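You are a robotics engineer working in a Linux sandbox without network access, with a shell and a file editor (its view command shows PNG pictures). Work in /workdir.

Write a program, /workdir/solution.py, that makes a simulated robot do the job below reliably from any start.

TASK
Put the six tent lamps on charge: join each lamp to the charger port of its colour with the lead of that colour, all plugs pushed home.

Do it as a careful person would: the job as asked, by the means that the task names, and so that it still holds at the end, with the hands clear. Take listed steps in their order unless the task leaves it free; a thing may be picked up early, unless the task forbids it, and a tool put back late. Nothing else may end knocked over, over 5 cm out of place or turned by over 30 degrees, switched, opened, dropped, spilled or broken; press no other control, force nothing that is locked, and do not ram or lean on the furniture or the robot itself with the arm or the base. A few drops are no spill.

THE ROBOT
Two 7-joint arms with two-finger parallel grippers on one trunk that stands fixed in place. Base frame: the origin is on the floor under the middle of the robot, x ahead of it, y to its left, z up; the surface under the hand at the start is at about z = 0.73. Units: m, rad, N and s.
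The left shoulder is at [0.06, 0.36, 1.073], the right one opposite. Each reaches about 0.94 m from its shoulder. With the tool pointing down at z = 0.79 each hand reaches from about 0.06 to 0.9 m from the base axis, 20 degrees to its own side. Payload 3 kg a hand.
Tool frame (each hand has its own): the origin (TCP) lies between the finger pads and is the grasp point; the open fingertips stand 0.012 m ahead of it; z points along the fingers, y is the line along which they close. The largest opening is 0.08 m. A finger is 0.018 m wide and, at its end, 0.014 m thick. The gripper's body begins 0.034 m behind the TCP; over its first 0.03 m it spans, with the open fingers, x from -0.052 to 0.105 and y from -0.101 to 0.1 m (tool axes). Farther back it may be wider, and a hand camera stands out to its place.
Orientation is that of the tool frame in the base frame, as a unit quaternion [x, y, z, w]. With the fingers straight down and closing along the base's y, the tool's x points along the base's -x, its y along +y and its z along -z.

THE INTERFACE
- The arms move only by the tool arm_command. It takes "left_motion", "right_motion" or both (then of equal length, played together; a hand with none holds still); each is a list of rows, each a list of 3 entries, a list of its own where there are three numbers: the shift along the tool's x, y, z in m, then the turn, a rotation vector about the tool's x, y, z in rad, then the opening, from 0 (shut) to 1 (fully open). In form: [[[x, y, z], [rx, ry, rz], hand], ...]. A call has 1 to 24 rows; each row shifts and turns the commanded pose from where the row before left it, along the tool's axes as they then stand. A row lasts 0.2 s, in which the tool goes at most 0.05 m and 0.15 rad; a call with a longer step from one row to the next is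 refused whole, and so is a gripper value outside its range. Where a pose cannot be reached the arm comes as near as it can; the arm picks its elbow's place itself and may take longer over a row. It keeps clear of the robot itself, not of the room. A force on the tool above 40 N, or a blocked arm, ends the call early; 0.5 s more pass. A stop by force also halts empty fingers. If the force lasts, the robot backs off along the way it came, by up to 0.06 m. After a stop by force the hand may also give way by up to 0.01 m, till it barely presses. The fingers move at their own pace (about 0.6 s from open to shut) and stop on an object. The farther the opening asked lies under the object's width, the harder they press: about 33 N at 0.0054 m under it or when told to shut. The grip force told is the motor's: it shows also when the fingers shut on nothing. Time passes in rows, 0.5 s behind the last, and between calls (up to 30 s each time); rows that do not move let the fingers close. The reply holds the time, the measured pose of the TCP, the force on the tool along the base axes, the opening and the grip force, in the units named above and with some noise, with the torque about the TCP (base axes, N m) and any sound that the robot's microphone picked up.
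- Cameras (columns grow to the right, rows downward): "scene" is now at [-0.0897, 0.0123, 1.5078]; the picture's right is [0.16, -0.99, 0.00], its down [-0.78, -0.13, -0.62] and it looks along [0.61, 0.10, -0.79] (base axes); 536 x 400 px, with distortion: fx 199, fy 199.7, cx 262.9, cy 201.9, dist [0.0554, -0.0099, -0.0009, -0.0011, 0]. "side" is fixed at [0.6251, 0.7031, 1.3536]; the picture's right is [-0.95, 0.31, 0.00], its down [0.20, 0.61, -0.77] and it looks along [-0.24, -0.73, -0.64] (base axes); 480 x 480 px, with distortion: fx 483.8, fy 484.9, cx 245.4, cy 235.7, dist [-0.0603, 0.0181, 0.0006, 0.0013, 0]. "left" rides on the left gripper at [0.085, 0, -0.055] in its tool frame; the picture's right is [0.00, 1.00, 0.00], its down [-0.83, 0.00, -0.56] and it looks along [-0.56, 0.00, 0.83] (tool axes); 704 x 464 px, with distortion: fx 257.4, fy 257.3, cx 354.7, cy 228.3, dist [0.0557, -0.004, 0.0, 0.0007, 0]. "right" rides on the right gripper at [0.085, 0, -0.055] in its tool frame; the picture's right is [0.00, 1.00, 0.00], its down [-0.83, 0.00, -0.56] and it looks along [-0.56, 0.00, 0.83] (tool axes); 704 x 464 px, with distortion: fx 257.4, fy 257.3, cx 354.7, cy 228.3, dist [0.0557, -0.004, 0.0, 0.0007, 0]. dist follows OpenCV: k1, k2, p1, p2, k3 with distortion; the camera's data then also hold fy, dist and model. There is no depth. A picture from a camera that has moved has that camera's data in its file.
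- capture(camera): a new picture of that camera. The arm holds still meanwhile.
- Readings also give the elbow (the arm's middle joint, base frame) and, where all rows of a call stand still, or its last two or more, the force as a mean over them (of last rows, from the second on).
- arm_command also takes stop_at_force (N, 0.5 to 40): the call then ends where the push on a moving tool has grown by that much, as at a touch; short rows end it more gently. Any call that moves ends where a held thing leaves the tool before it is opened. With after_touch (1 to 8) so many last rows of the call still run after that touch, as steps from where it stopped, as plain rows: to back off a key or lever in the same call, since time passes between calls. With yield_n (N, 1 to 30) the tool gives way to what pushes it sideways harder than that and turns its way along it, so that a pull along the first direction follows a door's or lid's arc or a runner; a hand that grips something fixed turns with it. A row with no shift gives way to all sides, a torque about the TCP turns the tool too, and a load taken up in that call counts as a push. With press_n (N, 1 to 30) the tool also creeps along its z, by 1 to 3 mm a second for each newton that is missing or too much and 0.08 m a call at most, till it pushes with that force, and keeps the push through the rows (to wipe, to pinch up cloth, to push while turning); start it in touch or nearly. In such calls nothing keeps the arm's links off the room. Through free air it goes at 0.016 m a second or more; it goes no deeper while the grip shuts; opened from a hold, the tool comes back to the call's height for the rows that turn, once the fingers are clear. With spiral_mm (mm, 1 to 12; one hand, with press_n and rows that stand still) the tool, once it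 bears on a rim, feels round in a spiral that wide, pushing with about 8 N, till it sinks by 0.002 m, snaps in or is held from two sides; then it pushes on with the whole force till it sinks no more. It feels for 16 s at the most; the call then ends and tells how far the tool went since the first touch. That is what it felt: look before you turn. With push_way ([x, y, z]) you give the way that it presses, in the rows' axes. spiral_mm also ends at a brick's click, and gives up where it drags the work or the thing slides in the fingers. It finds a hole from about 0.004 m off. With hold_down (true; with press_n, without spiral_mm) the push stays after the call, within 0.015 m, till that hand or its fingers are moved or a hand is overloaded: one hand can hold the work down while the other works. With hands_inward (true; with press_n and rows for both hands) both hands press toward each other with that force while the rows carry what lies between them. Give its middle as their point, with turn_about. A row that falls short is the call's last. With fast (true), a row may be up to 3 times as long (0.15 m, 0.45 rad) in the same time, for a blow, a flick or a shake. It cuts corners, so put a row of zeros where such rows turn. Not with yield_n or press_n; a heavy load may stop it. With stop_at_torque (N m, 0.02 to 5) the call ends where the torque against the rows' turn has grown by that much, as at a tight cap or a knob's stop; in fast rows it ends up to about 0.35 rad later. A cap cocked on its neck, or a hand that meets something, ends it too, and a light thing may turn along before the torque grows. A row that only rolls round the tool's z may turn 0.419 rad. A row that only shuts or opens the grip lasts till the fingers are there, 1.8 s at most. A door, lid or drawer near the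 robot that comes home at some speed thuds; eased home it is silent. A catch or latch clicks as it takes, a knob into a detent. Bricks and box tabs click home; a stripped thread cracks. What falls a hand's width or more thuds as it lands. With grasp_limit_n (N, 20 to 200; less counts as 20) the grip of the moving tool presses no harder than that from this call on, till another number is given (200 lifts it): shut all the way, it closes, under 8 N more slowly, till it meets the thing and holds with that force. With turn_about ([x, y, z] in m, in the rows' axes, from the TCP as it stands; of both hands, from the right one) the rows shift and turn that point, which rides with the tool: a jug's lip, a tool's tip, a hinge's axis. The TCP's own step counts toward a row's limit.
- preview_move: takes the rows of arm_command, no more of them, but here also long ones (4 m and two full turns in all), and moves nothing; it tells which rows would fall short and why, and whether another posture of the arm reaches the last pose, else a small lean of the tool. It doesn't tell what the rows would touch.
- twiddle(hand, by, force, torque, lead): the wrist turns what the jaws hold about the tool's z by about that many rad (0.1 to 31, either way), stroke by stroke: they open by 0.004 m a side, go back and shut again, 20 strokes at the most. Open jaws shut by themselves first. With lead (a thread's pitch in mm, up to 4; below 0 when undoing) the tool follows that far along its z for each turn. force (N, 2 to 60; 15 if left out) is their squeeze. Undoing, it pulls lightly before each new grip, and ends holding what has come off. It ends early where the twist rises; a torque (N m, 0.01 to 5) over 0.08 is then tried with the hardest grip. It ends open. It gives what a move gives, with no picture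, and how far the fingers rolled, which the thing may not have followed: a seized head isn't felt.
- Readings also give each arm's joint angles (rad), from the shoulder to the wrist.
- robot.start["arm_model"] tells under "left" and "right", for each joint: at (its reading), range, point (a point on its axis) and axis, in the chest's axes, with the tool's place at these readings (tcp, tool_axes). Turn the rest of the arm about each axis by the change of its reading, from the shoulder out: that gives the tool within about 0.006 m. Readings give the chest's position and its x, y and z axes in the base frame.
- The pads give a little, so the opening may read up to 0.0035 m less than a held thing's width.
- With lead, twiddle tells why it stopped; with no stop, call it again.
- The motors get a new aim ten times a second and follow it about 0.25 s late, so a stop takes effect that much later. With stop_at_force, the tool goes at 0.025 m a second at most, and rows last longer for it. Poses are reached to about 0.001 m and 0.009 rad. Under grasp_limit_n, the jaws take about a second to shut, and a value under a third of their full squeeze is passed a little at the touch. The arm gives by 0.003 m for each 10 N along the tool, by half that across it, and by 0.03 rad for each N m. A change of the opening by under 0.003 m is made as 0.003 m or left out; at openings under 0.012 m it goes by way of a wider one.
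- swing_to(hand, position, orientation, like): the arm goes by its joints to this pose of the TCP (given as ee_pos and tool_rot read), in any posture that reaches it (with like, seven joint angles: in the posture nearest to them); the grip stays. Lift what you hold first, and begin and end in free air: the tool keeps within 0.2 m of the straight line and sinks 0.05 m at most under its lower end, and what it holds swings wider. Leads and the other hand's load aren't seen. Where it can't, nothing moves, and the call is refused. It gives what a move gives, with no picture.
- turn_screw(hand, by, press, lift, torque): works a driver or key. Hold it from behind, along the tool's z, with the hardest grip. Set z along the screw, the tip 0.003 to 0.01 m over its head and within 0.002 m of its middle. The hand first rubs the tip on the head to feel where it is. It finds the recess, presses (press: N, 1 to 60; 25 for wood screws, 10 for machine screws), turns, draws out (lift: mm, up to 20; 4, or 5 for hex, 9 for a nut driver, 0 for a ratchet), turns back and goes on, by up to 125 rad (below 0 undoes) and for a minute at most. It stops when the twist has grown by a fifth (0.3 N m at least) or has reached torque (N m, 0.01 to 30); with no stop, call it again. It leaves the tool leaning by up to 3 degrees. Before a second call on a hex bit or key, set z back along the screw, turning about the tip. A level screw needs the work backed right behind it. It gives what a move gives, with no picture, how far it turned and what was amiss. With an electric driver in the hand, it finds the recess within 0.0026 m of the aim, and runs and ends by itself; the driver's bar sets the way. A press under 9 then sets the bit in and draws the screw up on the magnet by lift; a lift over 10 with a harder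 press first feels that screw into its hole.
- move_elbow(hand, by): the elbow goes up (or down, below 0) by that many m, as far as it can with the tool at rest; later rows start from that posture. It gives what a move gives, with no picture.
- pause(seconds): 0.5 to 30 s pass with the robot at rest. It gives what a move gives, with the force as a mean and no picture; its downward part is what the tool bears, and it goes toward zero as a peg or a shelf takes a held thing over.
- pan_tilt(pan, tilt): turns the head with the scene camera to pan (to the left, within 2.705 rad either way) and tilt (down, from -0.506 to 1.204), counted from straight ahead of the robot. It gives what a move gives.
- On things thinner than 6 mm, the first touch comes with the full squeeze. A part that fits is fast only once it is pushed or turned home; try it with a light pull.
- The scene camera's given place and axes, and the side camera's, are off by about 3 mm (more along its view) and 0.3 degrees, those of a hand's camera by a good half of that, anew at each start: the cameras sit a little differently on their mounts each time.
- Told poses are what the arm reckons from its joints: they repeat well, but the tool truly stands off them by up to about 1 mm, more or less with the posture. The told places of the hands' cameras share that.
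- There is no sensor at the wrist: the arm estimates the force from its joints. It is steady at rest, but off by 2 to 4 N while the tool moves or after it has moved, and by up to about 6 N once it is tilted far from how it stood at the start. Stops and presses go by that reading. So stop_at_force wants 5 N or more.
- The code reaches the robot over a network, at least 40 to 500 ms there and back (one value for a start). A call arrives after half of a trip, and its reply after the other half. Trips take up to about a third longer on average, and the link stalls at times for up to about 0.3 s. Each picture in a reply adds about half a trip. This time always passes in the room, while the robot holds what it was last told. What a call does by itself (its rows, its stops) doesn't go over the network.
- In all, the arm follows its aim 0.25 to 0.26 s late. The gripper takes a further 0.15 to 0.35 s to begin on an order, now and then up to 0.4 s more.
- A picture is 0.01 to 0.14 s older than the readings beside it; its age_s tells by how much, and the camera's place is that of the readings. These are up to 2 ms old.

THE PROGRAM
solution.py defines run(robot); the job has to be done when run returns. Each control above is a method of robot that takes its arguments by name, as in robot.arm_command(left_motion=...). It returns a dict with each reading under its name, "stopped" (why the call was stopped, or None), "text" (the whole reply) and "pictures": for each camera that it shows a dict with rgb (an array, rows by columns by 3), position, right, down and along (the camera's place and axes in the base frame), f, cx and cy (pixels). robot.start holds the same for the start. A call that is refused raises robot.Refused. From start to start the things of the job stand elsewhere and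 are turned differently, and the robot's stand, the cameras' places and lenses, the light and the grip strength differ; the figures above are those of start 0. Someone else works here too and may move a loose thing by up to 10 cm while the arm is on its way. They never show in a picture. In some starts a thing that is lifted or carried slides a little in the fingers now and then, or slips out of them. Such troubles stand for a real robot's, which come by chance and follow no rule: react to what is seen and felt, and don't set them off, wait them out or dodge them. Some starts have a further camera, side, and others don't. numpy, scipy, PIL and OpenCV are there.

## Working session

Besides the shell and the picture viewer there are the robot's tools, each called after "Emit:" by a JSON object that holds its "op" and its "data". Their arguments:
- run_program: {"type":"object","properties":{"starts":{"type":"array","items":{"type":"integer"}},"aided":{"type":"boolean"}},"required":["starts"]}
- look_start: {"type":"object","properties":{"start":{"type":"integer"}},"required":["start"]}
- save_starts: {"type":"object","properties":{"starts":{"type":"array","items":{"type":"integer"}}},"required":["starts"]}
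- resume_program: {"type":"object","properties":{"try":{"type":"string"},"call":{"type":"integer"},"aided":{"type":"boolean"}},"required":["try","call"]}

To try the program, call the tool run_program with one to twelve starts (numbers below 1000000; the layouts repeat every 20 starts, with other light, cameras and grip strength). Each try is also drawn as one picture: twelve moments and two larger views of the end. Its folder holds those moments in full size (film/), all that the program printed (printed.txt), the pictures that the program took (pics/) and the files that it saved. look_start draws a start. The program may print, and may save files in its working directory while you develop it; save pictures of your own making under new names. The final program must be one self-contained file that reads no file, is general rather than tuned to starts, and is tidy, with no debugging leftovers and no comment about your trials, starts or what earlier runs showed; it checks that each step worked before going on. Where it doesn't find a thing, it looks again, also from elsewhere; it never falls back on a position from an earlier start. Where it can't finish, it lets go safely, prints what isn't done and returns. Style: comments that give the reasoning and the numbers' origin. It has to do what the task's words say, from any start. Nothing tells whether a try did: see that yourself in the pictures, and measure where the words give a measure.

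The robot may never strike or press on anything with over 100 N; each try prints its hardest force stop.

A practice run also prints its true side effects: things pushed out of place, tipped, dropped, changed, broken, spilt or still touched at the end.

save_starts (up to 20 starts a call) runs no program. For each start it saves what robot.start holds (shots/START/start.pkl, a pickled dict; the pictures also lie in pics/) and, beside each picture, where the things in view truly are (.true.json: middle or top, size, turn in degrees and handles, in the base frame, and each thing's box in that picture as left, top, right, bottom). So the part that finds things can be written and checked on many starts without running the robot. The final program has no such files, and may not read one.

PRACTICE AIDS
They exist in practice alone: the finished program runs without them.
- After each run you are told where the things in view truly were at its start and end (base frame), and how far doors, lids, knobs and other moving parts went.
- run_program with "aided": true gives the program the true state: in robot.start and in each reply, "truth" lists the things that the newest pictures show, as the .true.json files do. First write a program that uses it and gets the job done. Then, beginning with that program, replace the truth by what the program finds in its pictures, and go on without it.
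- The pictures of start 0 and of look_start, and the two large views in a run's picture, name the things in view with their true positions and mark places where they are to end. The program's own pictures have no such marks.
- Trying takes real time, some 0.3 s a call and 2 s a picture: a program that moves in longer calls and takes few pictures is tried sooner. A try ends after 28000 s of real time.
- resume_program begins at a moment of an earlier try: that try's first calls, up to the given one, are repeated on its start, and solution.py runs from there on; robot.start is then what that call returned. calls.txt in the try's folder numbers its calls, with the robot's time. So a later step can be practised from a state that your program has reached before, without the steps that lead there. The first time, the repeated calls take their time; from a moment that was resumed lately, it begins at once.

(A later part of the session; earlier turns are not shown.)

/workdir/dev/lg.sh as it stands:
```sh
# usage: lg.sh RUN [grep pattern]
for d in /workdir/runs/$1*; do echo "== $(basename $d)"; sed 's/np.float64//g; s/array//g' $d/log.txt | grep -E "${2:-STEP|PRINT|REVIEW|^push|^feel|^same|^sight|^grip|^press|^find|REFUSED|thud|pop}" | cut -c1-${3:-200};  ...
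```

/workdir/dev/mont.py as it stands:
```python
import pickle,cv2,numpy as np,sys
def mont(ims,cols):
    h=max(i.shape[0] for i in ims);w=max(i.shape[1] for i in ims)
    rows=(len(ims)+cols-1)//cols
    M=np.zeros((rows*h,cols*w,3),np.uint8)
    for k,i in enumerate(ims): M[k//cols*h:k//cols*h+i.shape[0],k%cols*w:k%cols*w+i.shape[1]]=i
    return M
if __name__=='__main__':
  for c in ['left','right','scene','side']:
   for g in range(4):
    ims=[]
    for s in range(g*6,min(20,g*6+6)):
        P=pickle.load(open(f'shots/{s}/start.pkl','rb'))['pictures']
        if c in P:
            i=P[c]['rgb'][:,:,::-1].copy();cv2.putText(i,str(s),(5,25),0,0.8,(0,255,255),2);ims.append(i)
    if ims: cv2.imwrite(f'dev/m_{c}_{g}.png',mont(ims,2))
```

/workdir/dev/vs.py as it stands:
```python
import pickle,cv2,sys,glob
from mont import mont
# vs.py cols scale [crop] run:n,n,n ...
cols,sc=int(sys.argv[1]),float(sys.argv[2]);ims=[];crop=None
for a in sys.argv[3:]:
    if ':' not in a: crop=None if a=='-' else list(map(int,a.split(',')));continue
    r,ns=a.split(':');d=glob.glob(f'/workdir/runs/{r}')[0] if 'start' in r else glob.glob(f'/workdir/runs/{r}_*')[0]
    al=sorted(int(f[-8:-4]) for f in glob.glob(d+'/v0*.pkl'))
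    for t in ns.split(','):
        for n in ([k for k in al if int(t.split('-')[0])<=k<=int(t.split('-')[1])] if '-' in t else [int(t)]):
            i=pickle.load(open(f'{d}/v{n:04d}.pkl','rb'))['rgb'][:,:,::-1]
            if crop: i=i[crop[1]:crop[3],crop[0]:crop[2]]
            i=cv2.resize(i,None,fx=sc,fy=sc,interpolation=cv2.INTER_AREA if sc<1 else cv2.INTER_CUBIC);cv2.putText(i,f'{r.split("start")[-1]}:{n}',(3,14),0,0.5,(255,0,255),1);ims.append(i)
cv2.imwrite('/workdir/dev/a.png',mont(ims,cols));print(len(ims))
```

Emit:
{"op": "run_program", "data": {"starts": [40,62,44,45,46,50,53,57,58,59,49,43]}}

```text
start 40: the program ran to its end; ended at 746 s after 401 calls; force stops 0; side effects: none; picture: runs/025_start40/film.png
truly, at the start (base frame, m): red lead middle [0.539, -0.05, 0.733]; red plug middle [0.534, 0.084, 0.736], turned 53.0 degrees; red plug middle [0.568, 0.082, 0.736], turned 122.0 degrees; yellow lead middle [0.377, 0.317, 0.733]; yellow plug middle [0.39, 0.183, 0.736], turned 154.0 degrees; yellow plug middle [0.423, 0.191, 0.736], turned 155.0 degrees; green lead middle [0.388, -0.038, 0.733]; green plug middle [0.385, 0.096, 0.736], turned 76.0 degrees; green plug middle [0.418, 0.093, 0.736], turned 104.0 degrees; blue lead middle [0.56, 0.311, 0.733]; blue plug middle [0.544, 0.179, 0.736], turned 22.0 degrees; blue plug middle [0.572, 0.177, 0.736], turned 9.0 degrees; orange lead middle [0.501, -0.172, 0.733]; orange plug middle [0.474, -0.04, 0.736], turned 105.0 degrees; orange plug middle [0.508, -0.038, 0.737], turned -84.0 degrees; white lead middle [0.508, 0.312, 0.733]
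truly, at the end (base frame, m): red lead middle [0.684, 0.294, 0.842]; red plug middle [0.634, 0.148, 0.814], turned -90.0 degrees; red plug middle [0.63, 0.412, 0.838], turned 180.0 degrees; yellow lead middle [0.688, 0.202, 0.828]; yellow plug middle [0.63, 0.34, 0.838], turned -1.0 degrees; yellow plug middle [0.631, 0.076, 0.814], turned -179.0 degrees; green lead middle [0.688, 0.234, 0.814]; green plug middle [0.635, 0.184, 0.814], turned 1.0 degrees; green plug middle [0.629, 0.268, 0.838], turned -179.0 degrees; blue lead middle [0.707, 0.023, 0.843]; blue plug middle [0.63, -0.068, 0.838], turned 90.0 degrees; blue plug middle [0.634, 0.112, 0.814], turned -89.0 degrees; orange lead middle [0.693, -0.068, 0.815]; orange plug middle [0.629, 0.004, 0.814], turned 0.0 degrees; orange plug middle [0.631, -0.14, 0.838], turned 180.0 degrees; white lead middle [0.656, -0.12, 0.854]
All six lamps are on charge.

start 62: the program ran to its end; ended at 754 s after 436 calls; force stops 1, the hardest at 40 N; side effects: none; picture: runs/025_start62/film.png
truly, at the start (base frame, m): red lead middle [0.708, -0.139, 0.733]; red plug middle [0.681, -0.008, 0.736], turned 123.0 degrees; red plug middle [0.715, -0.005, 0.736], turned 60.0 degrees; yellow lead middle [0.57, 0.231, 0.733]; yellow plug middle [0.55, 0.099, 0.736], turned -124.0 degrees; yellow plug middle [0.584, 0.097, 0.736], turned 91.0 degrees; green lead middle [0.578, -0.179, 0.734]; green plug middle [0.532, -0.052, 0.736], turned 101.0 degrees; green plug middle [0.564, -0.048, 0.736], turned 76.0 degrees; blue lead middle [0.696, 0.242, 0.733]; blue plug middle [0.679, 0.109, 0.736], turned -93.0 degrees; blue plug middle [0.713, 0.109, 0.736], turned -80.0 degrees; orange lead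 middle [0.558, -0.198, 0.733]; orange plug middle [0.622, -0.081, 0.737], turned -119.0 degrees; orange plug middle [0.65, -0.1, 0.736], turned 27.0 degrees; white lead middle [0.585, 0.292, 0.734]
truly, at the end (base frame, m): red lead middle [0.823, 0.222, 0.825]; red plug middle [0.775, 0.097, 0.814], turned 1.0 degrees; red plug middle [0.78, 0.362, 0.838], turned -179.0 degrees; yellow lead middle [0.808, 0.157, 0.84]; yellow plug middle [0.78, 0.29, 0.838], turned 2.0 degrees; yellow plug middle [0.776, 0.025, 0.814], turned -178.0 degrees; green lead middle [0.85, 0.175, 0.82]; green plug middle [0.78, 0.218, 0.838], turned 90.0 degrees; green plug middle [0.775, 0.133, 0.814], turned 1.0 degrees; blue lead middle [0.833, -0.037, 0.826]; blue plug middle [0.776, 0.061, 0.814], turned -179.0 degrees; blue plug middle [0.78, -0.118, 0.838], turned -1.0 degrees; orange lead middle [0.845, -0.109, 0.825]; orange plug middle [0.777, -0.047, 0.814], turned 0.0 degrees; orange plug middle [0.78, -0.19, 0.838], turned 179.0 degrees; white lead middle [0.806, -0.175, 0.841]
green lead: something is under the fingers
All six lamps are on charge.

start 44: the program ran to its end; ended at 835 s after 432 calls; force stops 1, the hardest at 40 N; side effects: none; picture: runs/025_start44/film.png
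truly, at the start (base frame, m): red lead middle [0.56, -0.073, 0.733]; red plug middle [0.539, 0.059, 0.736], turned 121.0 degrees; red plug middle [0.573, 0.06, 0.736], turned 58.0 degrees; yellow lead middle [0.423, 0.387, 0.735]; yellow plug middle [0.389, 0.263, 0.736], turned -15.0 degrees; yellow plug middle [0.423, 0.249, 0.736], turned -72.0 degrees; green lead middle [0.389, -0.057, 0.733]; green plug middle [0.384, 0.077, 0.736], turned 76.0 degrees; green plug middle [0.418, 0.074, 0.736], turned 104.0 degrees; blue lead middle [0.526, 0.288, 0.733]; blue plug middle [0.54, 0.155, 0.736], turned 105.0 degrees; blue plug middle [0.573, 0.163, 0.736], turned 96.0 degrees; orange lead middle [0.485, -0.093, 0.733]; orange plug middle [0.462, 0.039, 0.736], turned 100.0 degrees; orange plug middle [0.496, 0.041, 0.736], turned 138.0 degrees; white lead middle [0.45, 0.353, 0.733]
truly, at the end (base frame, m): red lead middle [0.675, 0.289, 0.838]; red plug middle [0.63, 0.412, 0.838], turned -179.0 degrees; red plug middle [0.63, 0.154, 0.814], turned -90.0 degrees; yellow lead middle [0.677, 0.223, 0.847]; yellow plug middle [0.629, 0.34, 0.838], turned 0.0 degrees; yellow plug middle [0.63, 0.082, 0.814], turned -179.0 degrees; green lead middle [0.689, 0.245, 0.815]; green plug middle [0.63, 0.19, 0.814], turned 1.0 degrees; green plug middle [0.629, 0.268, 0.838], turned 180.0 degrees; blue lead middle [0.665, 0.023, 0.852]; blue plug middle [0.63, -0.068, 0.838], turned -90.0 degrees; blue plug middle [0.63, 0.118, 0.814], turned -90.0 degrees; orange lead middle [0.676, -0.081, 0.806]; orange plug middle [0.63, 0.01, 0.814], turned -1.0 degrees; orange plug middle [0.63, -0.14, 0.838], turned -180.0 degrees; white lead middle [0.673, -0.1, 0.825]
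All six lamps are on charge.

start 45: the program ran to its end; ended at 840 s after 436 calls; force stops 1, the hardest at 40 N; side effects: none; picture: runs/025_start45/film.png
truly, at the start (base frame, m): red lead middle [0.543, -0.24, 0.733]; red plug middle [0.528, -0.107, 0.736], turned 118.0 degrees; red plug middle [0.562, -0.108, 0.736], turned 55.0 degrees; yellow lead middle [0.45, 0.16, 0.735]; yellow plug middle [0.394, 0.066, 0.736], turned -167.0 degrees; yellow plug middle [0.415, 0.015, 0.736], turned -48.0 degrees; green lead middle [0.367, -0.269, 0.732]; green plug middle [0.38, -0.135, 0.736], turned 4.0 degrees; green plug middle [0.413, -0.143, 0.736], turned -13.0 degrees; blue lead middle [0.536, 0.147, 0.733]; blue plug middle [0.528, 0.013, 0.736], turned -69.0 degrees; blue plug middle [0.562, 0.014, 0.736], turned 92.0 degrees; orange lead middle [0.467, -0.204, 0.733]; orange plug middle [0.433, -0.074, 0.736], turned 104.0 degrees; orange plug middle [0.467, -0.07, 0.736], turned 142.0 degrees; white lead middle [0.474, 0.143, 0.734]
truly, at the end (base frame, m): red lead middle [0.676, 0.143, 0.838]; red plug middle [0.628, 0.008, 0.814], turned 1.0 degrees; red plug middle [0.63, 0.261, 0.838], turned -179.0 degrees; yellow lead middle [0.687, 0.053, 0.829]; yellow plug middle [0.626, -0.064, 0.814], turned -179.0 degrees; yellow plug middle [0.63, 0.19, 0.838], turned 0.0 degrees; green lead middle [0.689, 0.096, 0.809]; green plug middle [0.63, 0.118, 0.838], turned 180.0 degrees; green plug middle [0.629, 0.044, 0.814], turned 1.0 degrees; blue lead middle [0.685, -0.131, 0.825]; blue plug middle [0.627, -0.028, 0.814], turned -90.0 degrees; blue plug middle [0.63, -0.218, 0.838], turned -90.0 degrees; orange lead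 middle [0.695, -0.209, 0.813]; orange plug middle [0.624, -0.136, 0.814], turned 0.0 degrees; orange plug middle [0.63, -0.289, 0.838], turned -180.0 degrees; white lead middle [0.67, -0.244, 0.829]
white lead: something is under the fingers
All six lamps are on charge.

start 46: the program ran to its end; ended at 706 s after 380 calls; force stops 0; side effects: none; picture: runs/025_start46/film.png
truly, at the start (base frame, m): red lead middle [0.641, -0.142, 0.733]; red plug middle [0.64, -0.009, 0.736], turned 115.0 degrees; red plug middle [0.672, -0.012, 0.736], turned 156.0 degrees; yellow lead middle [0.507, 0.137, 0.733]; yellow plug middle [0.486, 0.004, 0.736], turned 78.0 degrees; yellow plug middle [0.52, 0.003, 0.736], turned 119.0 degrees; green lead middle [0.566, -0.276, 0.733]; green plug middle [0.503, -0.154, 0.736], turned 111.0 degrees; green plug middle [0.536, -0.147, 0.736], turned -50.0 degrees; blue lead middle [0.62, 0.221, 0.733]; blue plug middle [0.636, 0.089, 0.736], turned -96.0 degrees; blue plug middle [0.669, 0.095, 0.736], turned 102.0 degrees; orange lead middle [0.598, -0.209, 0.734]; orange plug middle [0.565, -0.081, 0.736], turned -16.0 degrees; orange plug middle [0.598, -0.073, 0.736], turned -42.0 degrees; white lead middle [0.538, 0.145, 0.743]
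truly, at the end (base frame, m): red lead middle [0.775, 0.2, 0.836]; red plug middle [0.73, 0.312, 0.838], turned 89.0 degrees; red plug middle [0.73, 0.054, 0.814], turned 90.0 degrees; yellow lead middle [0.778, 0.109, 0.824]; yellow plug middle [0.73, 0.24, 0.838], turned 0.0 degrees; yellow plug middle [0.73, -0.018, 0.814], turned -179.0 degrees; green lead middle [0.787, 0.136, 0.811]; green plug middle [0.73, 0.09, 0.814], turned 0.0 degrees; green plug middle [0.73, 0.168, 0.838], turned 179.0 degrees; blue lead middle [0.885, 0.217, 0.746]; blue plug middle [0.791, 0.195, 0.738], turned -126.0 degrees; blue plug middle [0.804, 0.161, 0.736], turned -28.0 degrees; orange lead middle [0.79, -0.158, 0.829]; orange plug middle [0.73, -0.09, 0.814], turned 0.0 degrees; orange plug middle [0.73, -0.24, 0.838], turned -90.0 degrees; white lead middle [0.783, -0.179, 0.824]
Not done: no plug in the blue port.
Not done: no plug in the blue lamp.

start 50: the program ran to its end; ended at 848 s after 485 calls; force stops 0; side effects: none; picture: runs/025_start50/film.png
truly, at the start (base frame, m): red lead middle [0.496, -0.142, 0.733]; red plug middle [0.479, -0.009, 0.736], turned -111.0 degrees; red plug middle [0.513, -0.009, 0.736], turned -64.0 degrees; yellow lead middle [0.3, 0.304, 0.732]; yellow plug middle [0.336, 0.176, 0.736], turned 103.0 degrees; yellow plug middle [0.366, 0.187, 0.736], turned -76.0 degrees; green lead middle [0.354, -0.161, 0.733]; green plug middle [0.333, -0.028, 0.736], turned 83.0 degrees; green plug middle [0.367, -0.027, 0.736], turned 111.0 degrees; blue lead middle [0.496, 0.242, 0.733]; blue plug middle [0.479, 0.109, 0.736], turned -93.0 degrees; blue plug middle [0.513, 0.109, 0.736], turned -80.0 degrees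; orange lead middle [0.435, -0.099, 0.733]; orange plug middle [0.414, 0.034, 0.736], turned 99.0 degrees; orange plug middle [0.448, 0.035, 0.736], turned 137.0 degrees; white lead middle [0.348, 0.226, 0.734]
truly, at the end (base frame, m): red lead middle [0.629, 0.242, 0.839]; red plug middle [0.578, 0.112, 0.814], turned 0.0 degrees; red plug middle [0.579, 0.361, 0.838], turned 179.0 degrees; yellow lead middle [0.627, 0.168, 0.852]; yellow plug middle [0.58, 0.29, 0.838], turned 90.0 degrees; yellow plug middle [0.574, 0.04, 0.814], turned 0.0 degrees; green lead middle [0.628, 0.181, 0.812]; green plug middle [0.581, 0.148, 0.814], turned 0.0 degrees; green plug middle [0.58, 0.218, 0.838], turned 180.0 degrees; blue lead middle [0.595, 0.019, 0.834]; blue plug middle [0.579, -0.118, 0.838], turned -179.0 degrees; blue plug middle [0.576, 0.076, 0.817], turned -87.0 degrees; orange lead middle [0.646, -0.112, 0.816]; orange plug middle [0.569, -0.032, 0.814], turned 0.0 degrees; orange plug middle [0.58, -0.19, 0.838], turned -180.0 degrees; white lead middle [0.626, -0.137, 0.831]
All six lamps are on charge.

start 53: the program ran to its end; ended at 857 s after 468 calls; force stops 0; side effects: none; picture: runs/025_start53/film.png
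truly, at the start (base frame, m): red lead middle [0.534, -0.111, 0.733]; red plug middle [0.528, 0.023, 0.736], turned 114.0 degrees; red plug middle [0.562, 0.02, 0.736], turned 51.0 degrees; yellow lead middle [0.475, 0.315, 0.735]; yellow plug middle [0.396, 0.207, 0.736], turned 144.0 degrees; yellow plug middle [0.426, 0.19, 0.737], turned -120.0 degrees; green lead middle [0.394, -0.035, 0.733]; green plug middle [0.391, 0.1, 0.736], turned 75.0 degrees; green plug middle [0.425, 0.096, 0.736], turned 103.0 degrees; blue lead middle [0.541, 0.29, 0.733]; blue plug middle [0.53, 0.157, 0.736], turned -47.0 degrees; blue plug middle [0.564, 0.157, 0.736], turned 90.0 degrees; orange lead middle [0.476, -0.099, 0.733]; orange plug middle [0.45, 0.033, 0.736], turned 101.0 degrees; orange plug middle [0.484, 0.035, 0.736], turned 139.0 degrees; white lead middle [0.479, 0.292, 0.734]
truly, at the end (base frame, m): red lead middle [0.651, 0.3, 0.849]; red plug middle [0.63, 0.154, 0.814], turned 0.0 degrees; red plug middle [0.631, 0.412, 0.838], turned -90.0 degrees; yellow lead middle [0.687, 0.224, 0.836]; yellow plug middle [0.63, 0.082, 0.814], turned -179.0 degrees; yellow plug middle [0.63, 0.34, 0.838], turned -90.0 degrees; green lead middle [0.68, 0.221, 0.817]; green plug middle [0.63, 0.19, 0.814], turned 0.0 degrees; green plug middle [0.631, 0.268, 0.838], turned -180.0 degrees; blue lead middle [0.702, 0.033, 0.823]; blue plug middle [0.631, -0.068, 0.838], turned 0.0 degrees; blue plug middle [0.629, 0.118, 0.814], turned 180.0 degrees; orange lead middle [0.697, -0.063, 0.813]; orange plug middle [0.63, 0.01, 0.814], turned 0.0 degrees; orange plug middle [0.629, -0.139, 0.838], turned 180.0 degrees; white lead middle [0.661, -0.116, 0.843]
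green lead: something is under the fingers
All six lamps are on charge.

start 57: the program ran to its end; ended at 909 s after 419 calls; force stops 1, the hardest at 40 N; side effects: none; picture: runs/025_start57/film.png
truly, at the start (base frame, m): red lead middle [0.527, -0.004, 0.734]; red plug middle [0.533, 0.132, 0.736], turned -101.0 degrees; red plug middle [0.564, 0.121, 0.736], turned -171.0 degrees; yellow lead middle [0.427, 0.364, 0.733]; yellow plug middle [0.396, 0.234, 0.736], turned -63.0 degrees; yellow plug middle [0.429, 0.23, 0.736], turned 88.0 degrees; green lead middle [0.437, -0.096, 0.733]; green plug middle [0.384, 0.028, 0.736], turned 98.0 degrees; green plug middle [0.416, 0.037, 0.736], turned 125.0 degrees; blue lead middle [0.567, 0.343, 0.733]; blue plug middle [0.536, 0.218, 0.736], turned 37.0 degrees; blue plug middle [0.568, 0.207, 0.736], turned 78.0 degrees; orange lead middle [0.504, -0.002, 0.733]; orange plug middle [0.445, 0.122, 0.736], turned 58.0 degrees; orange plug middle [0.474, 0.123, 0.736], turned 109.0 degrees; white lead middle [0.481, 0.342, 0.733]
truly, at the end (base frame, m): red lead middle [0.674, 0.341, 0.857]; red plug middle [0.629, 0.462, 0.838], turned -179.0 degrees; red plug middle [0.63, 0.204, 0.814], turned 1.0 degrees; yellow lead middle [0.697, 0.257, 0.835]; yellow plug middle [0.63, 0.132, 0.814], turned -180.0 degrees; yellow plug middle [0.629, 0.39, 0.838], turned -1.0 degrees; green lead middle [0.69, 0.3, 0.815]; green plug middle [0.63, 0.24, 0.814], turned 1.0 degrees; green plug middle [0.629, 0.318, 0.838], turned 179.0 degrees; blue lead middle [0.685, 0.06, 0.835]; blue plug middle [0.63, 0.168, 0.814], turned -89.0 degrees; blue plug middle [0.63, -0.018, 0.838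], turned 0.0 degrees; orange lead middle [0.694, -0.025, 0.833]; orange plug middle [0.63, 0.06, 0.814], turned 1.0 degrees; orange plug middle [0.63, -0.09, 0.838], turned -179.0 degrees; white lead middle [0.675, -0.02, 0.821]
orange lead: something is under the fingers
All six lamps are on charge.

start 58: the program ran to its end; ended at 649 s after 386 calls; force stops 0; side effects: none; picture: runs/025_start58/film.png
truly, at the start (base frame, m): red lead middle [0.539, -0.136, 0.733]; red plug middle [0.534, 0.0, 0.736], turned 138.0 degrees; red plug middle [0.565, -0.008, 0.736], turned -160.0 degrees; yellow lead middle [0.39, 0.35, 0.733]; yellow plug middle [0.408, 0.217, 0.736], turned 106.0 degrees; yellow plug middle [0.44, 0.226, 0.736], turned 152.0 degrees; green lead middle [0.479, -0.15, 0.734]; green plug middle [0.402, -0.041, 0.737], turned -64.0 degrees; green plug middle [0.432, -0.025, 0.736], turned -45.0 degrees; blue lead middle [0.526, 0.277, 0.733]; blue plug middle [0.532, 0.142, 0.736], turned 114.0 degrees; blue plug middle [0.565, 0.148, 0.736], turned 80.0 degrees; orange lead middle [0.461, -0.052, 0.733]; orange plug middle [0.468, 0.082, 0.736], turned -18.0 degrees; orange plug middle [0.501, 0.076, 0.736], turned -5.0 degrees; white lead middle [0.47, 0.283, 0.733]
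truly, at the end (base frame, m): red lead middle [0.679, 0.292, 0.855]; red plug middle [0.63, 0.412, 0.838], turned 180.0 degrees; red plug middle [0.63, 0.154, 0.814], turned 0.0 degrees; yellow lead middle [0.665, 0.206, 0.85]; yellow plug middle [0.629, 0.34, 0.838], turned 2.0 degrees; yellow plug middle [0.63, 0.082, 0.814], turned -180.0 degrees; green lead middle [0.682, 0.239, 0.815]; green plug middle [0.63, 0.19, 0.814], turned 0.0 degrees; green plug middle [0.63, 0.268, 0.838], turned -179.0 degrees; blue lead middle [0.665, -0.008, 0.84]; blue plug middle [0.63, 0.118, 0.814], turned 180.0 degrees; blue plug middle [0.629, -0.067, 0.838], turned -89.0 degrees; orange lead middle [0.69, -0.059, 0.811]; orange plug middle [0.63, 0.01, 0.814], turned 180.0 degrees; orange plug middle [0.63, -0.14, 0.838], turned -89.0 degrees; white lead middle [0.666, -0.1, 0.818]
All six lamps are on charge.

start 59: the program ran to its end; ended at 902 s after 512 calls; force stops 1, the hardest at 40 N; side effects: none; picture: runs/025_start59/film.png
truly, at the start (base frame, m): red lead middle [0.561, -0.09, 0.733]; red plug middle [0.543, 0.043, 0.736], turned -115.0 degrees; red plug middle [0.577, 0.044, 0.736], turned 91.0 degrees; yellow lead middle [0.454, 0.302, 0.733]; yellow plug middle [0.397, 0.187, 0.736], turned 163.0 degrees; yellow plug middle [0.427, 0.166, 0.736], turned 159.0 degrees; green lead middle [0.479, -0.178, 0.734]; green plug middle [0.396, -0.072, 0.736], turned -56.0 degrees; green plug middle [0.424, -0.057, 0.737], turned -61.0 degrees; blue lead middle [0.528, 0.29, 0.733]; blue plug middle [0.528, 0.156, 0.736], turned 6.0 degrees; blue plug middle [0.563, 0.16, 0.736], turned 42.0 degrees; orange lead middle [0.451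, -0.083, 0.733]; orange plug middle [0.463, 0.049, 0.736], turned -114.0 degrees; orange plug middle [0.496, 0.044, 0.736], turned 77.0 degrees; white lead middle [0.487, 0.294, 0.736]
truly, at the end (base frame, m): red lead middle [0.673, 0.29, 0.845]; red plug middle [0.63, 0.154, 0.814], turned 0.0 degrees; red plug middle [0.63, 0.412, 0.838], turned -179.0 degrees; yellow lead middle [0.68, 0.226, 0.827]; yellow plug middle [0.63, 0.34, 0.838], turned -179.0 degrees; yellow plug middle [0.629, 0.083, 0.816], turned -87.0 degrees; green lead middle [0.69, 0.233, 0.815]; green plug middle [0.63, 0.19, 0.814], turned 0.0 degrees; green plug middle [0.63, 0.268, 0.838], turned -180.0 degrees; blue lead middle [0.462, 0.54, 0.741]; blue plug middle [0.45, 0.397, 0.736], turned -177.0 degrees; blue plug middle [0.503, 0.448, 0.736], turned 159.0 degrees; orange lead middle [0.693, -0.064, 0.808]; orange plug middle [0.63, 0.01, 0.814], turned 0.0 degrees; orange plug middle [0.63, -0.14, 0.838], turned 180.0 degrees; white lead middle [0.683, -0.075, 0.828]
blue lead: something is under the fingers
blue lead: the jaws closed on the wrong width
blue lead: the cable is not where it was
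blue lead: the cable is not where it was
blue lead: the jaws closed on the wrong width
blue lead: the plug is not where it was
blue lead: the jaws closed on the wrong width
blue lead: the cable is not where it was
blue lead: the cable is not where it was
aborted

start 49: the program ran to its end; ended at 800 s after 414 calls; force stops 0; side effects: none; picture: runs/025_start49/film.png
truly, at the start (base frame, m): red lead middle [0.582, -0.136, 0.733]; red plug middle [0.597, -0.006, 0.736], turned -108.0 degrees; red plug middle [0.623, -0.007, 0.736], turned 81.0 degrees; yellow lead middle [0.477, 0.259, 0.733]; yellow plug middle [0.449, 0.127, 0.736], turned 134.0 degrees; yellow plug middle [0.483, 0.126, 0.736], turned -178.0 degrees; green lead middle [0.415, -0.231, 0.732]; green plug middle [0.439, -0.098, 0.736], turned -22.0 degrees; green plug middle [0.471, -0.109, 0.736], turned -21.0 degrees; blue lead middle [0.599, 0.22, 0.733]; blue plug middle [0.59, 0.086, 0.736], turned 108.0 degrees; blue plug middle [0.624, 0.088, 0.736], turned 74.0 degrees; orange lead middle [0.552, -0.176, 0.733]; orange plug middle [0.518, -0.039, 0.736], turned 74.0 degrees; orange plug middle [0.547, -0.052, 0.736], turned 18.0 degrees; white lead middle [0.488, 0.183, 0.733]
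truly, at the end (base frame, m): red lead middle [0.733, 0.242, 0.85]; red plug middle [0.685, 0.113, 0.814], turned -90.0 degrees; red plug middle [0.68, 0.362, 0.838], turned -179.0 degrees; yellow lead middle [0.75, 0.163, 0.834]; yellow plug middle [0.683, 0.041, 0.814], turned -180.0 degrees; yellow plug middle [0.68, 0.289, 0.838], turned 0.0 degrees; green lead middle [0.743, 0.198, 0.815]; green plug middle [0.686, 0.149, 0.814], turned 0.0 degrees; green plug middle [0.68, 0.218, 0.838], turned -179.0 degrees; blue lead middle [0.738, -0.038, 0.852]; blue plug middle [0.684, 0.077, 0.814], turned 180.0 degrees; blue plug middle [0.679, -0.118, 0.838], turned 1.0 degrees; orange lead middle [0.763, -0.104, 0.845]; orange plug middle [0.681, -0.031, 0.814], turned 0.0 degrees; orange plug middle [0.68, -0.19, 0.838], turned 179.0 degrees; white lead middle [0.709, -0.125, 0.843]
orange lead: something is under the fingers
All six lamps are on charge.

start 43: the program ran to its end; ended at 700 s after 422 calls; force stops 0; side effects: none; picture: runs/025_start43/film.png
truly, at the start (base frame, m): red lead middle [0.554, -0.158, 0.733]; red plug middle [0.539, -0.028, 0.736], turned 124.0 degrees; red plug middle [0.572, -0.023, 0.736], turned 76.0 degrees; yellow lead middle [0.381, 0.208, 0.733]; yellow plug middle [0.38, 0.074, 0.736], turned 98.0 degrees; yellow plug middle [0.414, 0.078, 0.736], turned 144.0 degrees; green lead middle [0.388, -0.146, 0.733]; green plug middle [0.385, -0.012, 0.736], turned 75.0 degrees; green plug middle [0.419, -0.015, 0.736], turned 103.0 degrees; blue lead middle [0.518, 0.263, 0.733]; blue plug middle [0.531, 0.13, 0.736], turned -177.0 degrees; blue plug middle [0.564, 0.137, 0.736], turned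 80.0 degrees; orange lead middle [0.455, -0.199, 0.733]; orange plug middle [0.458, -0.065, 0.736], turned 89.0 degrees; orange plug middle [0.492, -0.07, 0.736], turned 127.0 degrees; white lead middle [0.518, 0.186, 0.736]
truly, at the end (base frame, m): red lead middle [0.614, 0.261, 0.842]; red plug middle [0.627, 0.104, 0.814], turned 0.0 degrees; red plug middle [0.63, 0.361, 0.838], turned 180.0 degrees; yellow lead middle [0.697, 0.158, 0.835]; yellow plug middle [0.629, 0.032, 0.814], turned -179.0 degrees; yellow plug middle [0.63, 0.29, 0.838], turned 1.0 degrees; green lead middle [0.691, 0.19, 0.816]; green plug middle [0.627, 0.14, 0.814], turned 1.0 degrees; green plug middle [0.631, 0.217, 0.838], turned 180.0 degrees; blue lead middle [0.689, -0.031, 0.828]; blue plug middle [0.628, 0.068, 0.814], turned 180.0 degrees; blue plug middle [0.63, -0.118, 0.838], turned -90.0 degrees; orange lead middle [0.695, -0.111, 0.811]; orange plug middle [0.629, -0.04, 0.814], turned 0.0 degrees; orange plug middle [0.63, -0.19, 0.838], turned -179.0 degrees; white lead middle [0.668, -0.139, 0.84]
All six lamps are on charge.
```

```bash
cd /workdir; bash dev/lg.sh 025_start50 "STEP|PRINT|REVIEW|^push|^feel|^sight.*False|REFUSED|thud|pop" 105 | grep -A5 -i "blue"; bash dev/lg.sh 025_start59 "STEP|PRINT|REVIEW|^push|^feel|^sight.*False|REFUSED|thud|pop|lumps" 105 | sed -n '/white/,$p';  bash dev/lg.sh 025_start46 "STEP|PRINT|REVIEW|^push F|^sight.*False|REFUSED|thud|pop|lumps" 105 | grep -v "connect.*lamp"; grep -h lumps runs/025*/log.txt | awk '{print $2}' | sort -n | tr '\n' ' '
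```

```text
STEP move_lead left ('port', 'blue') cost 2.1 at [0.493 0.344] buried 0 1.00 lean 0 call 130
STEP connect left ('port', 'blue') cost 1.53 at [0.42  0.257] buried 0 1.00 lean 45 call 149
sight_hole ('port', 'blue') False [0. 0. 0.] calls 2
sight_hole ('port', 'blue') False [0. 0. 0.] calls 2
sight_hole ('port', 'blue') False [0. 0. 0.] calls 2
feel_for_hole ('port', 'blue') face 0.8 peck [0. 0.] sank 2.6
push True depth 7.9
STEP connect left ('lamp', 'blue') cost 0.11 at [ 0.364 -0.043] buried 0 1.00 lean 45 call 198
feel_for_hole ('lamp', 'blue') face 0.8 peck [0. 0.] sank 2.1
push True depth 9.4
STEP move_lead right ('port', 'red') cost 2.16 at [ 0.495 -0.241] buried 0 1.00 lean 0 call 226
STEP connect right ('port', 'red') cost 0.68 at [0.348 0.014] buried 0 1.00 lean 45 call 244
feel_for_hole ('port', 'red') face -0.7 peck [0. 0.] sank 2.6
push True depth 9.4
STEP connect left ('port', 'white') cost 3.64 at [0.464 0.161] buried 1 0.55 lean 45 call 206
feel_for_hole ('port', 'white') face 3.1 peck [0. 0.] sank 2.6
push True depth 9.6
STEP connect right ('lamp', 'white') cost 0.49 at [ 0.446 -0.092] buried 0 1.00 lean 35 call 239
feel_for_hole ('lamp', 'white') face -2.3 peck [0. 0.] sank 2.7
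push True depth 9.4
STEP move_lead left ('port', 'yellow') cost 3.93 at [0.489 0.683] buried 0 1.00 lean 0 call 266
lumps 990
STEP connect left ('port', 'yellow') cost 0.85 at [0.469 0.17 ] buried 0 1.00 lean 35 call 285
sight_hole ('port', 'yellow') False [0. 0. 0.] calls 2
sight_hole ('port', 'yellow') False [0. 0. 0.] calls 2
sight_hole ('port', 'yellow') False [0. 0. 0.] calls 2
feel_for_hole ('port', 'yellow') face 3.2 peck [0. 0.] sank 3.5
push True depth 8.0
STEP connect left ('lamp', 'yellow') cost 0.12 at [ 0.416 -0.06 ] buried 0 1.00 lean 45 call 332
feel_for_hole ('lamp', 'yellow') face 2.7 peck [0. 0.] sank 2.8
push True depth 9.9
STEP move_lead left ('port', 'blue') cost 2.41 at [0.433 0.586] buried 0 1.00 lean 0 call 359
lumps 414
STEP connect left ('port', 'blue') cost 1.61 at [0.436 0.197] buried 0 1.00 lean 45 call 378
PRINT blue lead: something is under the fingers
STEP move_lead left ('port', 'blue') cost 2.14 at [0.457 0.385] buried 0 1.00 lean 0 call 391
PRINT blue lead: the jaws closed on the wrong width
STEP move_lead left ('port', 'blue') cost 2.17 at [0.473 0.379] buried 0 1.00 lean 0 call 406
PRINT blue lead: the cable is not where it was
STEP move_lead left ('port', 'blue') cost 2.2 at [0.486 0.371] buried 0 1.00 lean 0 call 417
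PRINT blue lead: the cable is not where it was
STEP move_lead left ('port', 'blue') cost 2.27 at [0.444 0.393] buried 0 1.00 lean 0 call 428
PRINT blue lead: the jaws closed on the wrong width
STEP none 10
STEP connect left ('port', 'blue') cost 0.84 at [0.55  0.185] buried 0 0.88 lean 45 call 447
PRINT blue lead: the plug is not where it was
STEP move_lead left ('port', 'blue') cost 3.18 at [0.546 0.01 ] buried 0 1.00 lean 0 call 459
PRINT blue lead: the jaws closed on the wrong width
STEP move_lead left ('port', 'blue') cost 4.14 at [0.547 0.026] buried 0 1.00 lean 0 call 475
lumps 74
STEP move_lead left ('port', 'blue') cost 2.24 at [0.397 0.624] buried 0 1.00 lean 0 call 493
PRINT blue lead: the cable is not where it was
STEP move_lead left ('port', 'blue') cost 2.24 at [0.47  0.588] buried 0 1.00 lean 0 call 504
PRINT blue lead: the cable is not where it was
PRINT aborted
== 025_start46
STEP connect right ('port', 'white') cost 2.32 at [0.594 0.015] buried 0 1.00 lean 45 call 12
STEP connect left ('port', 'yellow') cost 1.38 at [0.521 0.005] buried 0 1.00 lean 45 call 71
STEP move_lead left ('port', 'blue') cost 2.65 at [0.601 0.322] buried 0 1.00 lean 0 call 130
lumps 730
STEP connect right ('port', 'green') cost 3.64 at [ 0.502 -0.156] buried 1 0.60 lean 45 call 148
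STEP connect right ('port', 'orange') cost 2.88 at [ 0.513 -0.323] buried 1 0.85 lean 45 call 207
STEP lay_again right ('port', 'orange') cost 4.5 at [ 0.731 -0.09 ] buried 0 1.00 lean 0 call 239
   #245 t=460/1137 r [0.7215 -0.0904 0.8383 | -0 -45 -0] e[ 0.3 -0.  -0.5] F[0.7, -1.8, -2.4] w0.0123 q[-
STEP move_lead right ('port', 'red') cost 2.06 at [ 0.627 -0.249] buried 0 1.00 lean 0 call 297
lumps 677
STEP connect right ('port', 'red') cost 1.29 at [ 0.552 -0.119] buried 0 1.00 lean 35 call 315
STEP none 10
STEP none 10
STEP none 10
PRINT Not done: no plug in the blue port.
PRINT Not done: no plug in the blue lamp.
74 119 414 414 472 478 487 489 491 501 527 533 626 677 726 730 844 855 972 990 1027 1030 1031 1037 1072 1075 1085 1119 
```

```bash
cd /workdir/dev; ls ../runs/025_start46/v01[2-5]* ../runs/025_start50/v01[6-9]* ../runs/025_start59/v0[23]* | sed 's/.*start//; s/.pkl//; s/\/v0*/:/' | tr '\n' ' '; sed 's/np.float64//g; s/array//g' ../runs/025_start46/log.txt | sed -n '/call 130/,/call 148/p' | grep -v " r \[" | cut -c1-160;  python3 ba.py 2 0.62 025_start46:130+,148+ 025_start59:206+,266+,359+,391,406,428,447,459,493; cp a.png a1.png
```

```text
46:129 46:130 46:132 46:142 46:147 46:148 46:150 46:153 50:165 50:173 50:181 50:197 50:198 59:205 59:206 59:208 59:211 59:223 59:238 59:239 59:241 59:244 59:250 59:265 59:266 59:268 59:279 59:284 59:285 59:287 59:290 59:300 59:308 59:316 59:331 59:332 59:334 59:337 59:343 59:358 59:359 59:361 59:372 59:377 59:378 59:380 59:387 59:388 59:390 59:391 59:393 STEP move_lead left ('port', 'blue') cost 2.65 at [0.601 0.322] buried 0 1.00 lean 0 call 130
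   #131 t=244/540 l [0.6076 0.3227 0.8122 | -6 -12 0] e[ 0.1  1.1 -0.9] F[-1.8, -1.4, -2.3] w0.0283 q[ 0.1  0.4 -0.   2.4  0.1  0.2 -0.1]  
   look left 132
   #133 t=246/543 l [0.6066 0.3222 0.7646 | -6 -12 0] e[ 0.4 -0.2 -0.2] F[-0.9, -0.5, -0.5] w0.0283 q[ 0.1  0.6  0.   2.3  0.1  0.1 -0.1]  
   #134 t=249/547 l [0.6097 0.3224 0.7435 | -6 -12 0] e[0.2 0.4 0.4] F[0.9, -1.8, 0.4] w0.0283 q[ 0.1  0.6  0.   2.3  0.1  0.  -0.1] {'stop_at_force': 8} 
   #135 t=250/549 l [0.6096 0.3225 0.7435 | -6 -12 0] e[0.1 0.5 0.4] F[0.0, -0.3, 3.3] w0.0023 q[ 0.1  0.6  0.   2.3  0.1  0.  -0.1]  
   #136 t=252/552 l [0.6093 0.3224 0.8624 | -6 -12 0] e[-0.2  0.4 -0.7] F[-1.2, -1.6, -3.2] w0.0023 q[ 0.1  0.3 -0.   2.4  0.   0.3 -0.1]  
   #137 t=256/566 l [0.5558 0.2008 1.0372 | -0 -0 0] e[ 0.3  0.7 -0.4] F[-0.9, -0.7, -2.4] w0.0023 q[ 0.3 -0.   0.   2.2  0.   1.   0.3]  
   #138 t=259/572 l [0.5558 0.2004 0.9772 | -0 -0 0] e[ 0.3  0.3 -0.4] F[-0.8, -0.9, -1.9] w0.0023 q[ 0.3  0.   0.1  2.3 -0.   0.8  0.3]  
   #139 t=262/582 l [0.5562 0.3536 0.7560 | -0 -0 0] e[0.7 1.2 0. ] F[-0.4, -1.9, 0.8] w0.0023 q[ 0.   0.5 -0.   2.4  0.   0.3 -0. ]  
   #140 t=264/586 l [0.5560 0.3536 0.7563 | -0 -0 0] e[0.5 1.2 0.3] F[-1.6, -2.7, -0.9] w0.0794 q[ 0.   0.5 -0.   2.4  0.   0.3 -0. ]  
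   #141 t=267/592 l [0.5557 0.3533 0.9764 | -0 45 -0] e[0.2 0.9 0.4] F[-1.3, -0.8, -0.8] w0.0794 q[ 0.   0.4 -0.   1.7  0.   1.8 -0. ]  
   look left 142
lumps 730
   #143 t=268/597 l [0.5556 0.3534 1.0093 | -0 45 -0] e[ 0.1  1.  -0.7] F[-1.0, -0.3, -3.5] w0.0794 q[ 0.   0.4 -0.   1.7  0.   1.9  0. ]  
   #144 t=270 swing_to left el[0.21 0.33 1.36] q[0.2 0.2 0.1 1.8 0.  1.3 0.2] 
   #145 t=272 swing_to right el[ 0.22 -0.33  1.36] q[0.1 0.3 0.2 1.8 0.  1.3 0.2] 
   #146 t=274/610 l [0.6736 0.2097 0.9795 | 0 32 0] e[-1.   0.1  1.2] F[-0.8, -2.1, -2.5] w0.0199 q[0.2 0.7 0.1 1.2 0.1 1.8 0.2]  
   look left 147
   look right 148
STEP connect right ('port', 'green') cost 3.64 at [ 0.502 -0.156] buried 1 0.60 lean 45 call 148
```

View /workdir/dev/a1.png

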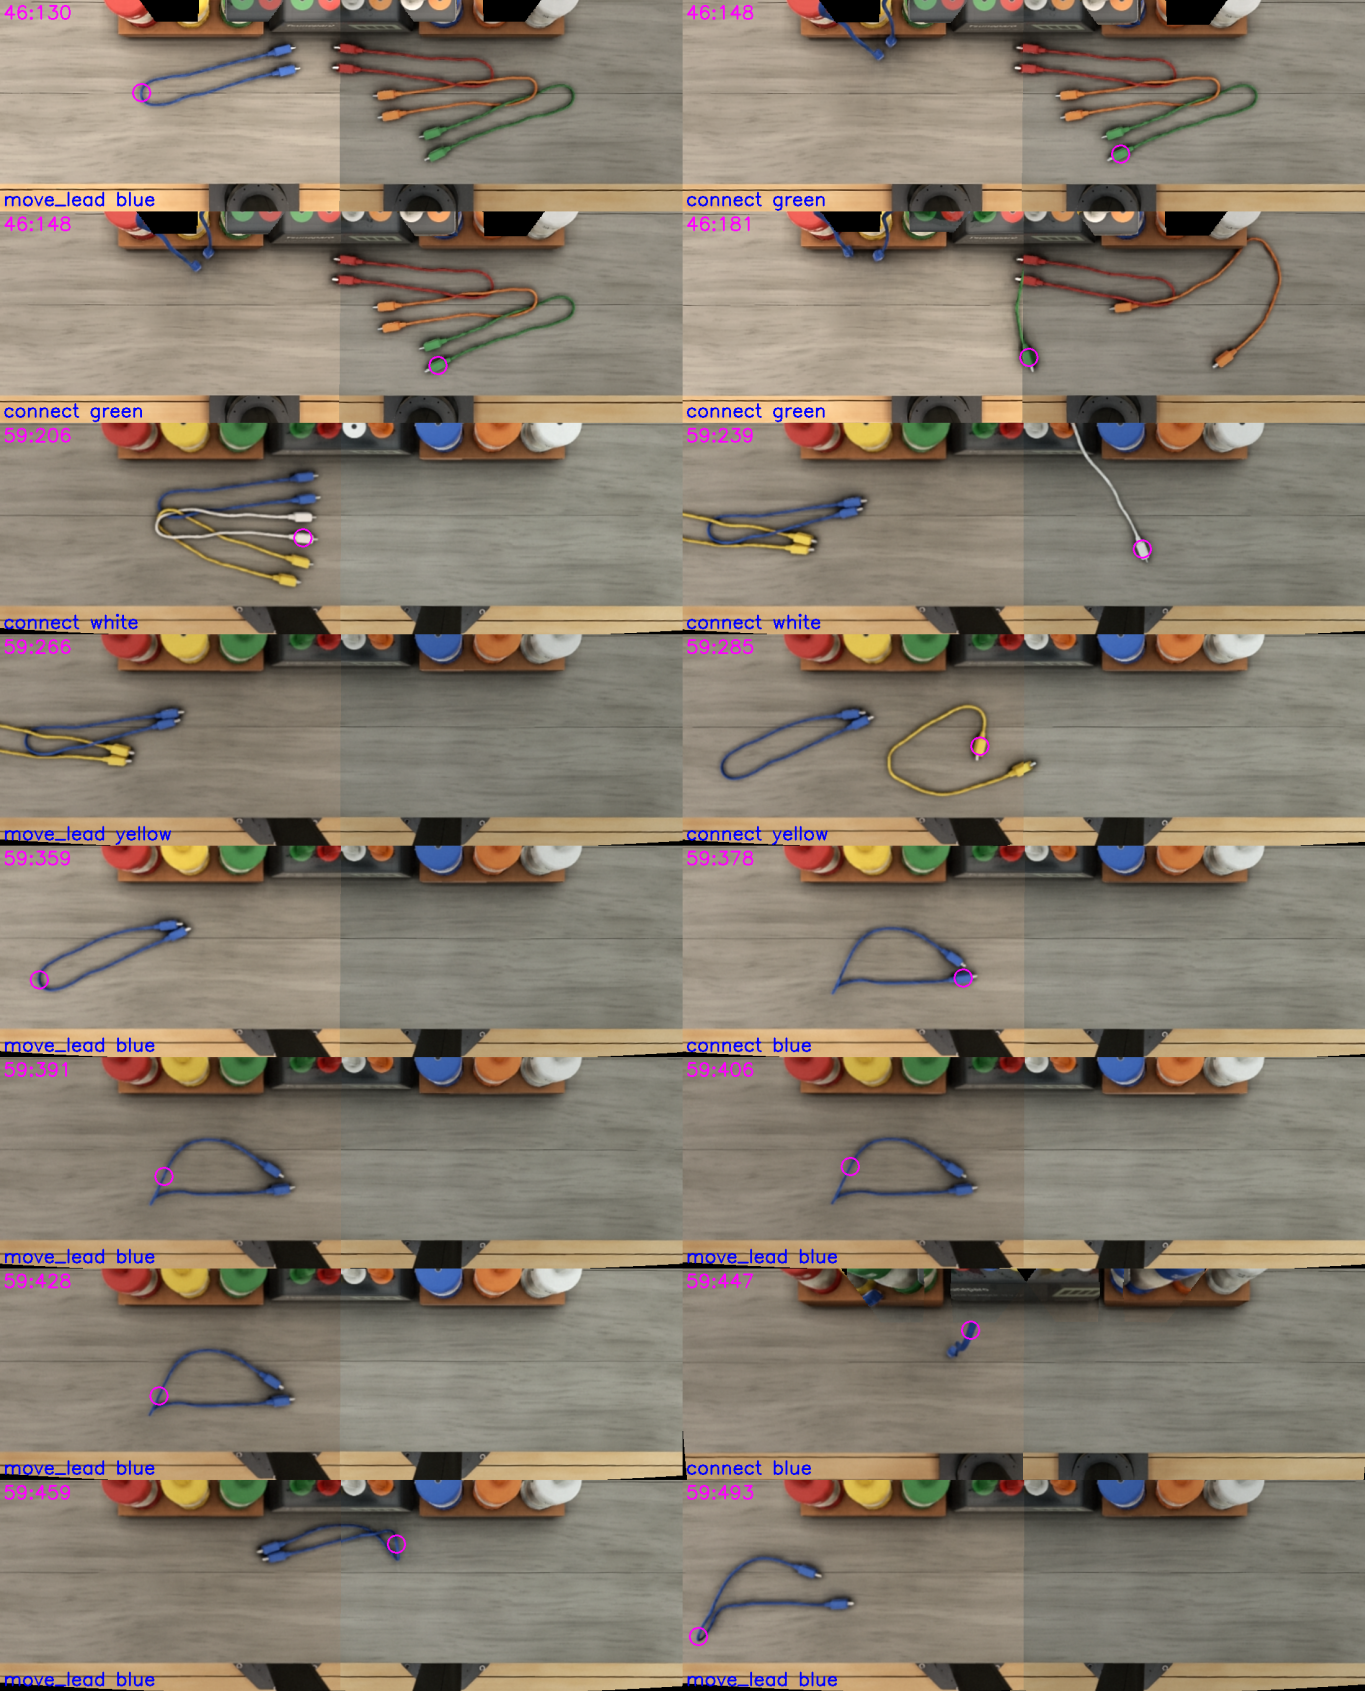

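```bash
cd /workdir/dev; python3 vs.py 3 0.8 025_start46:132,142,147 025_start59:372,380,393,300,308,316 025_start50:165,173,181
```

```text
12
```

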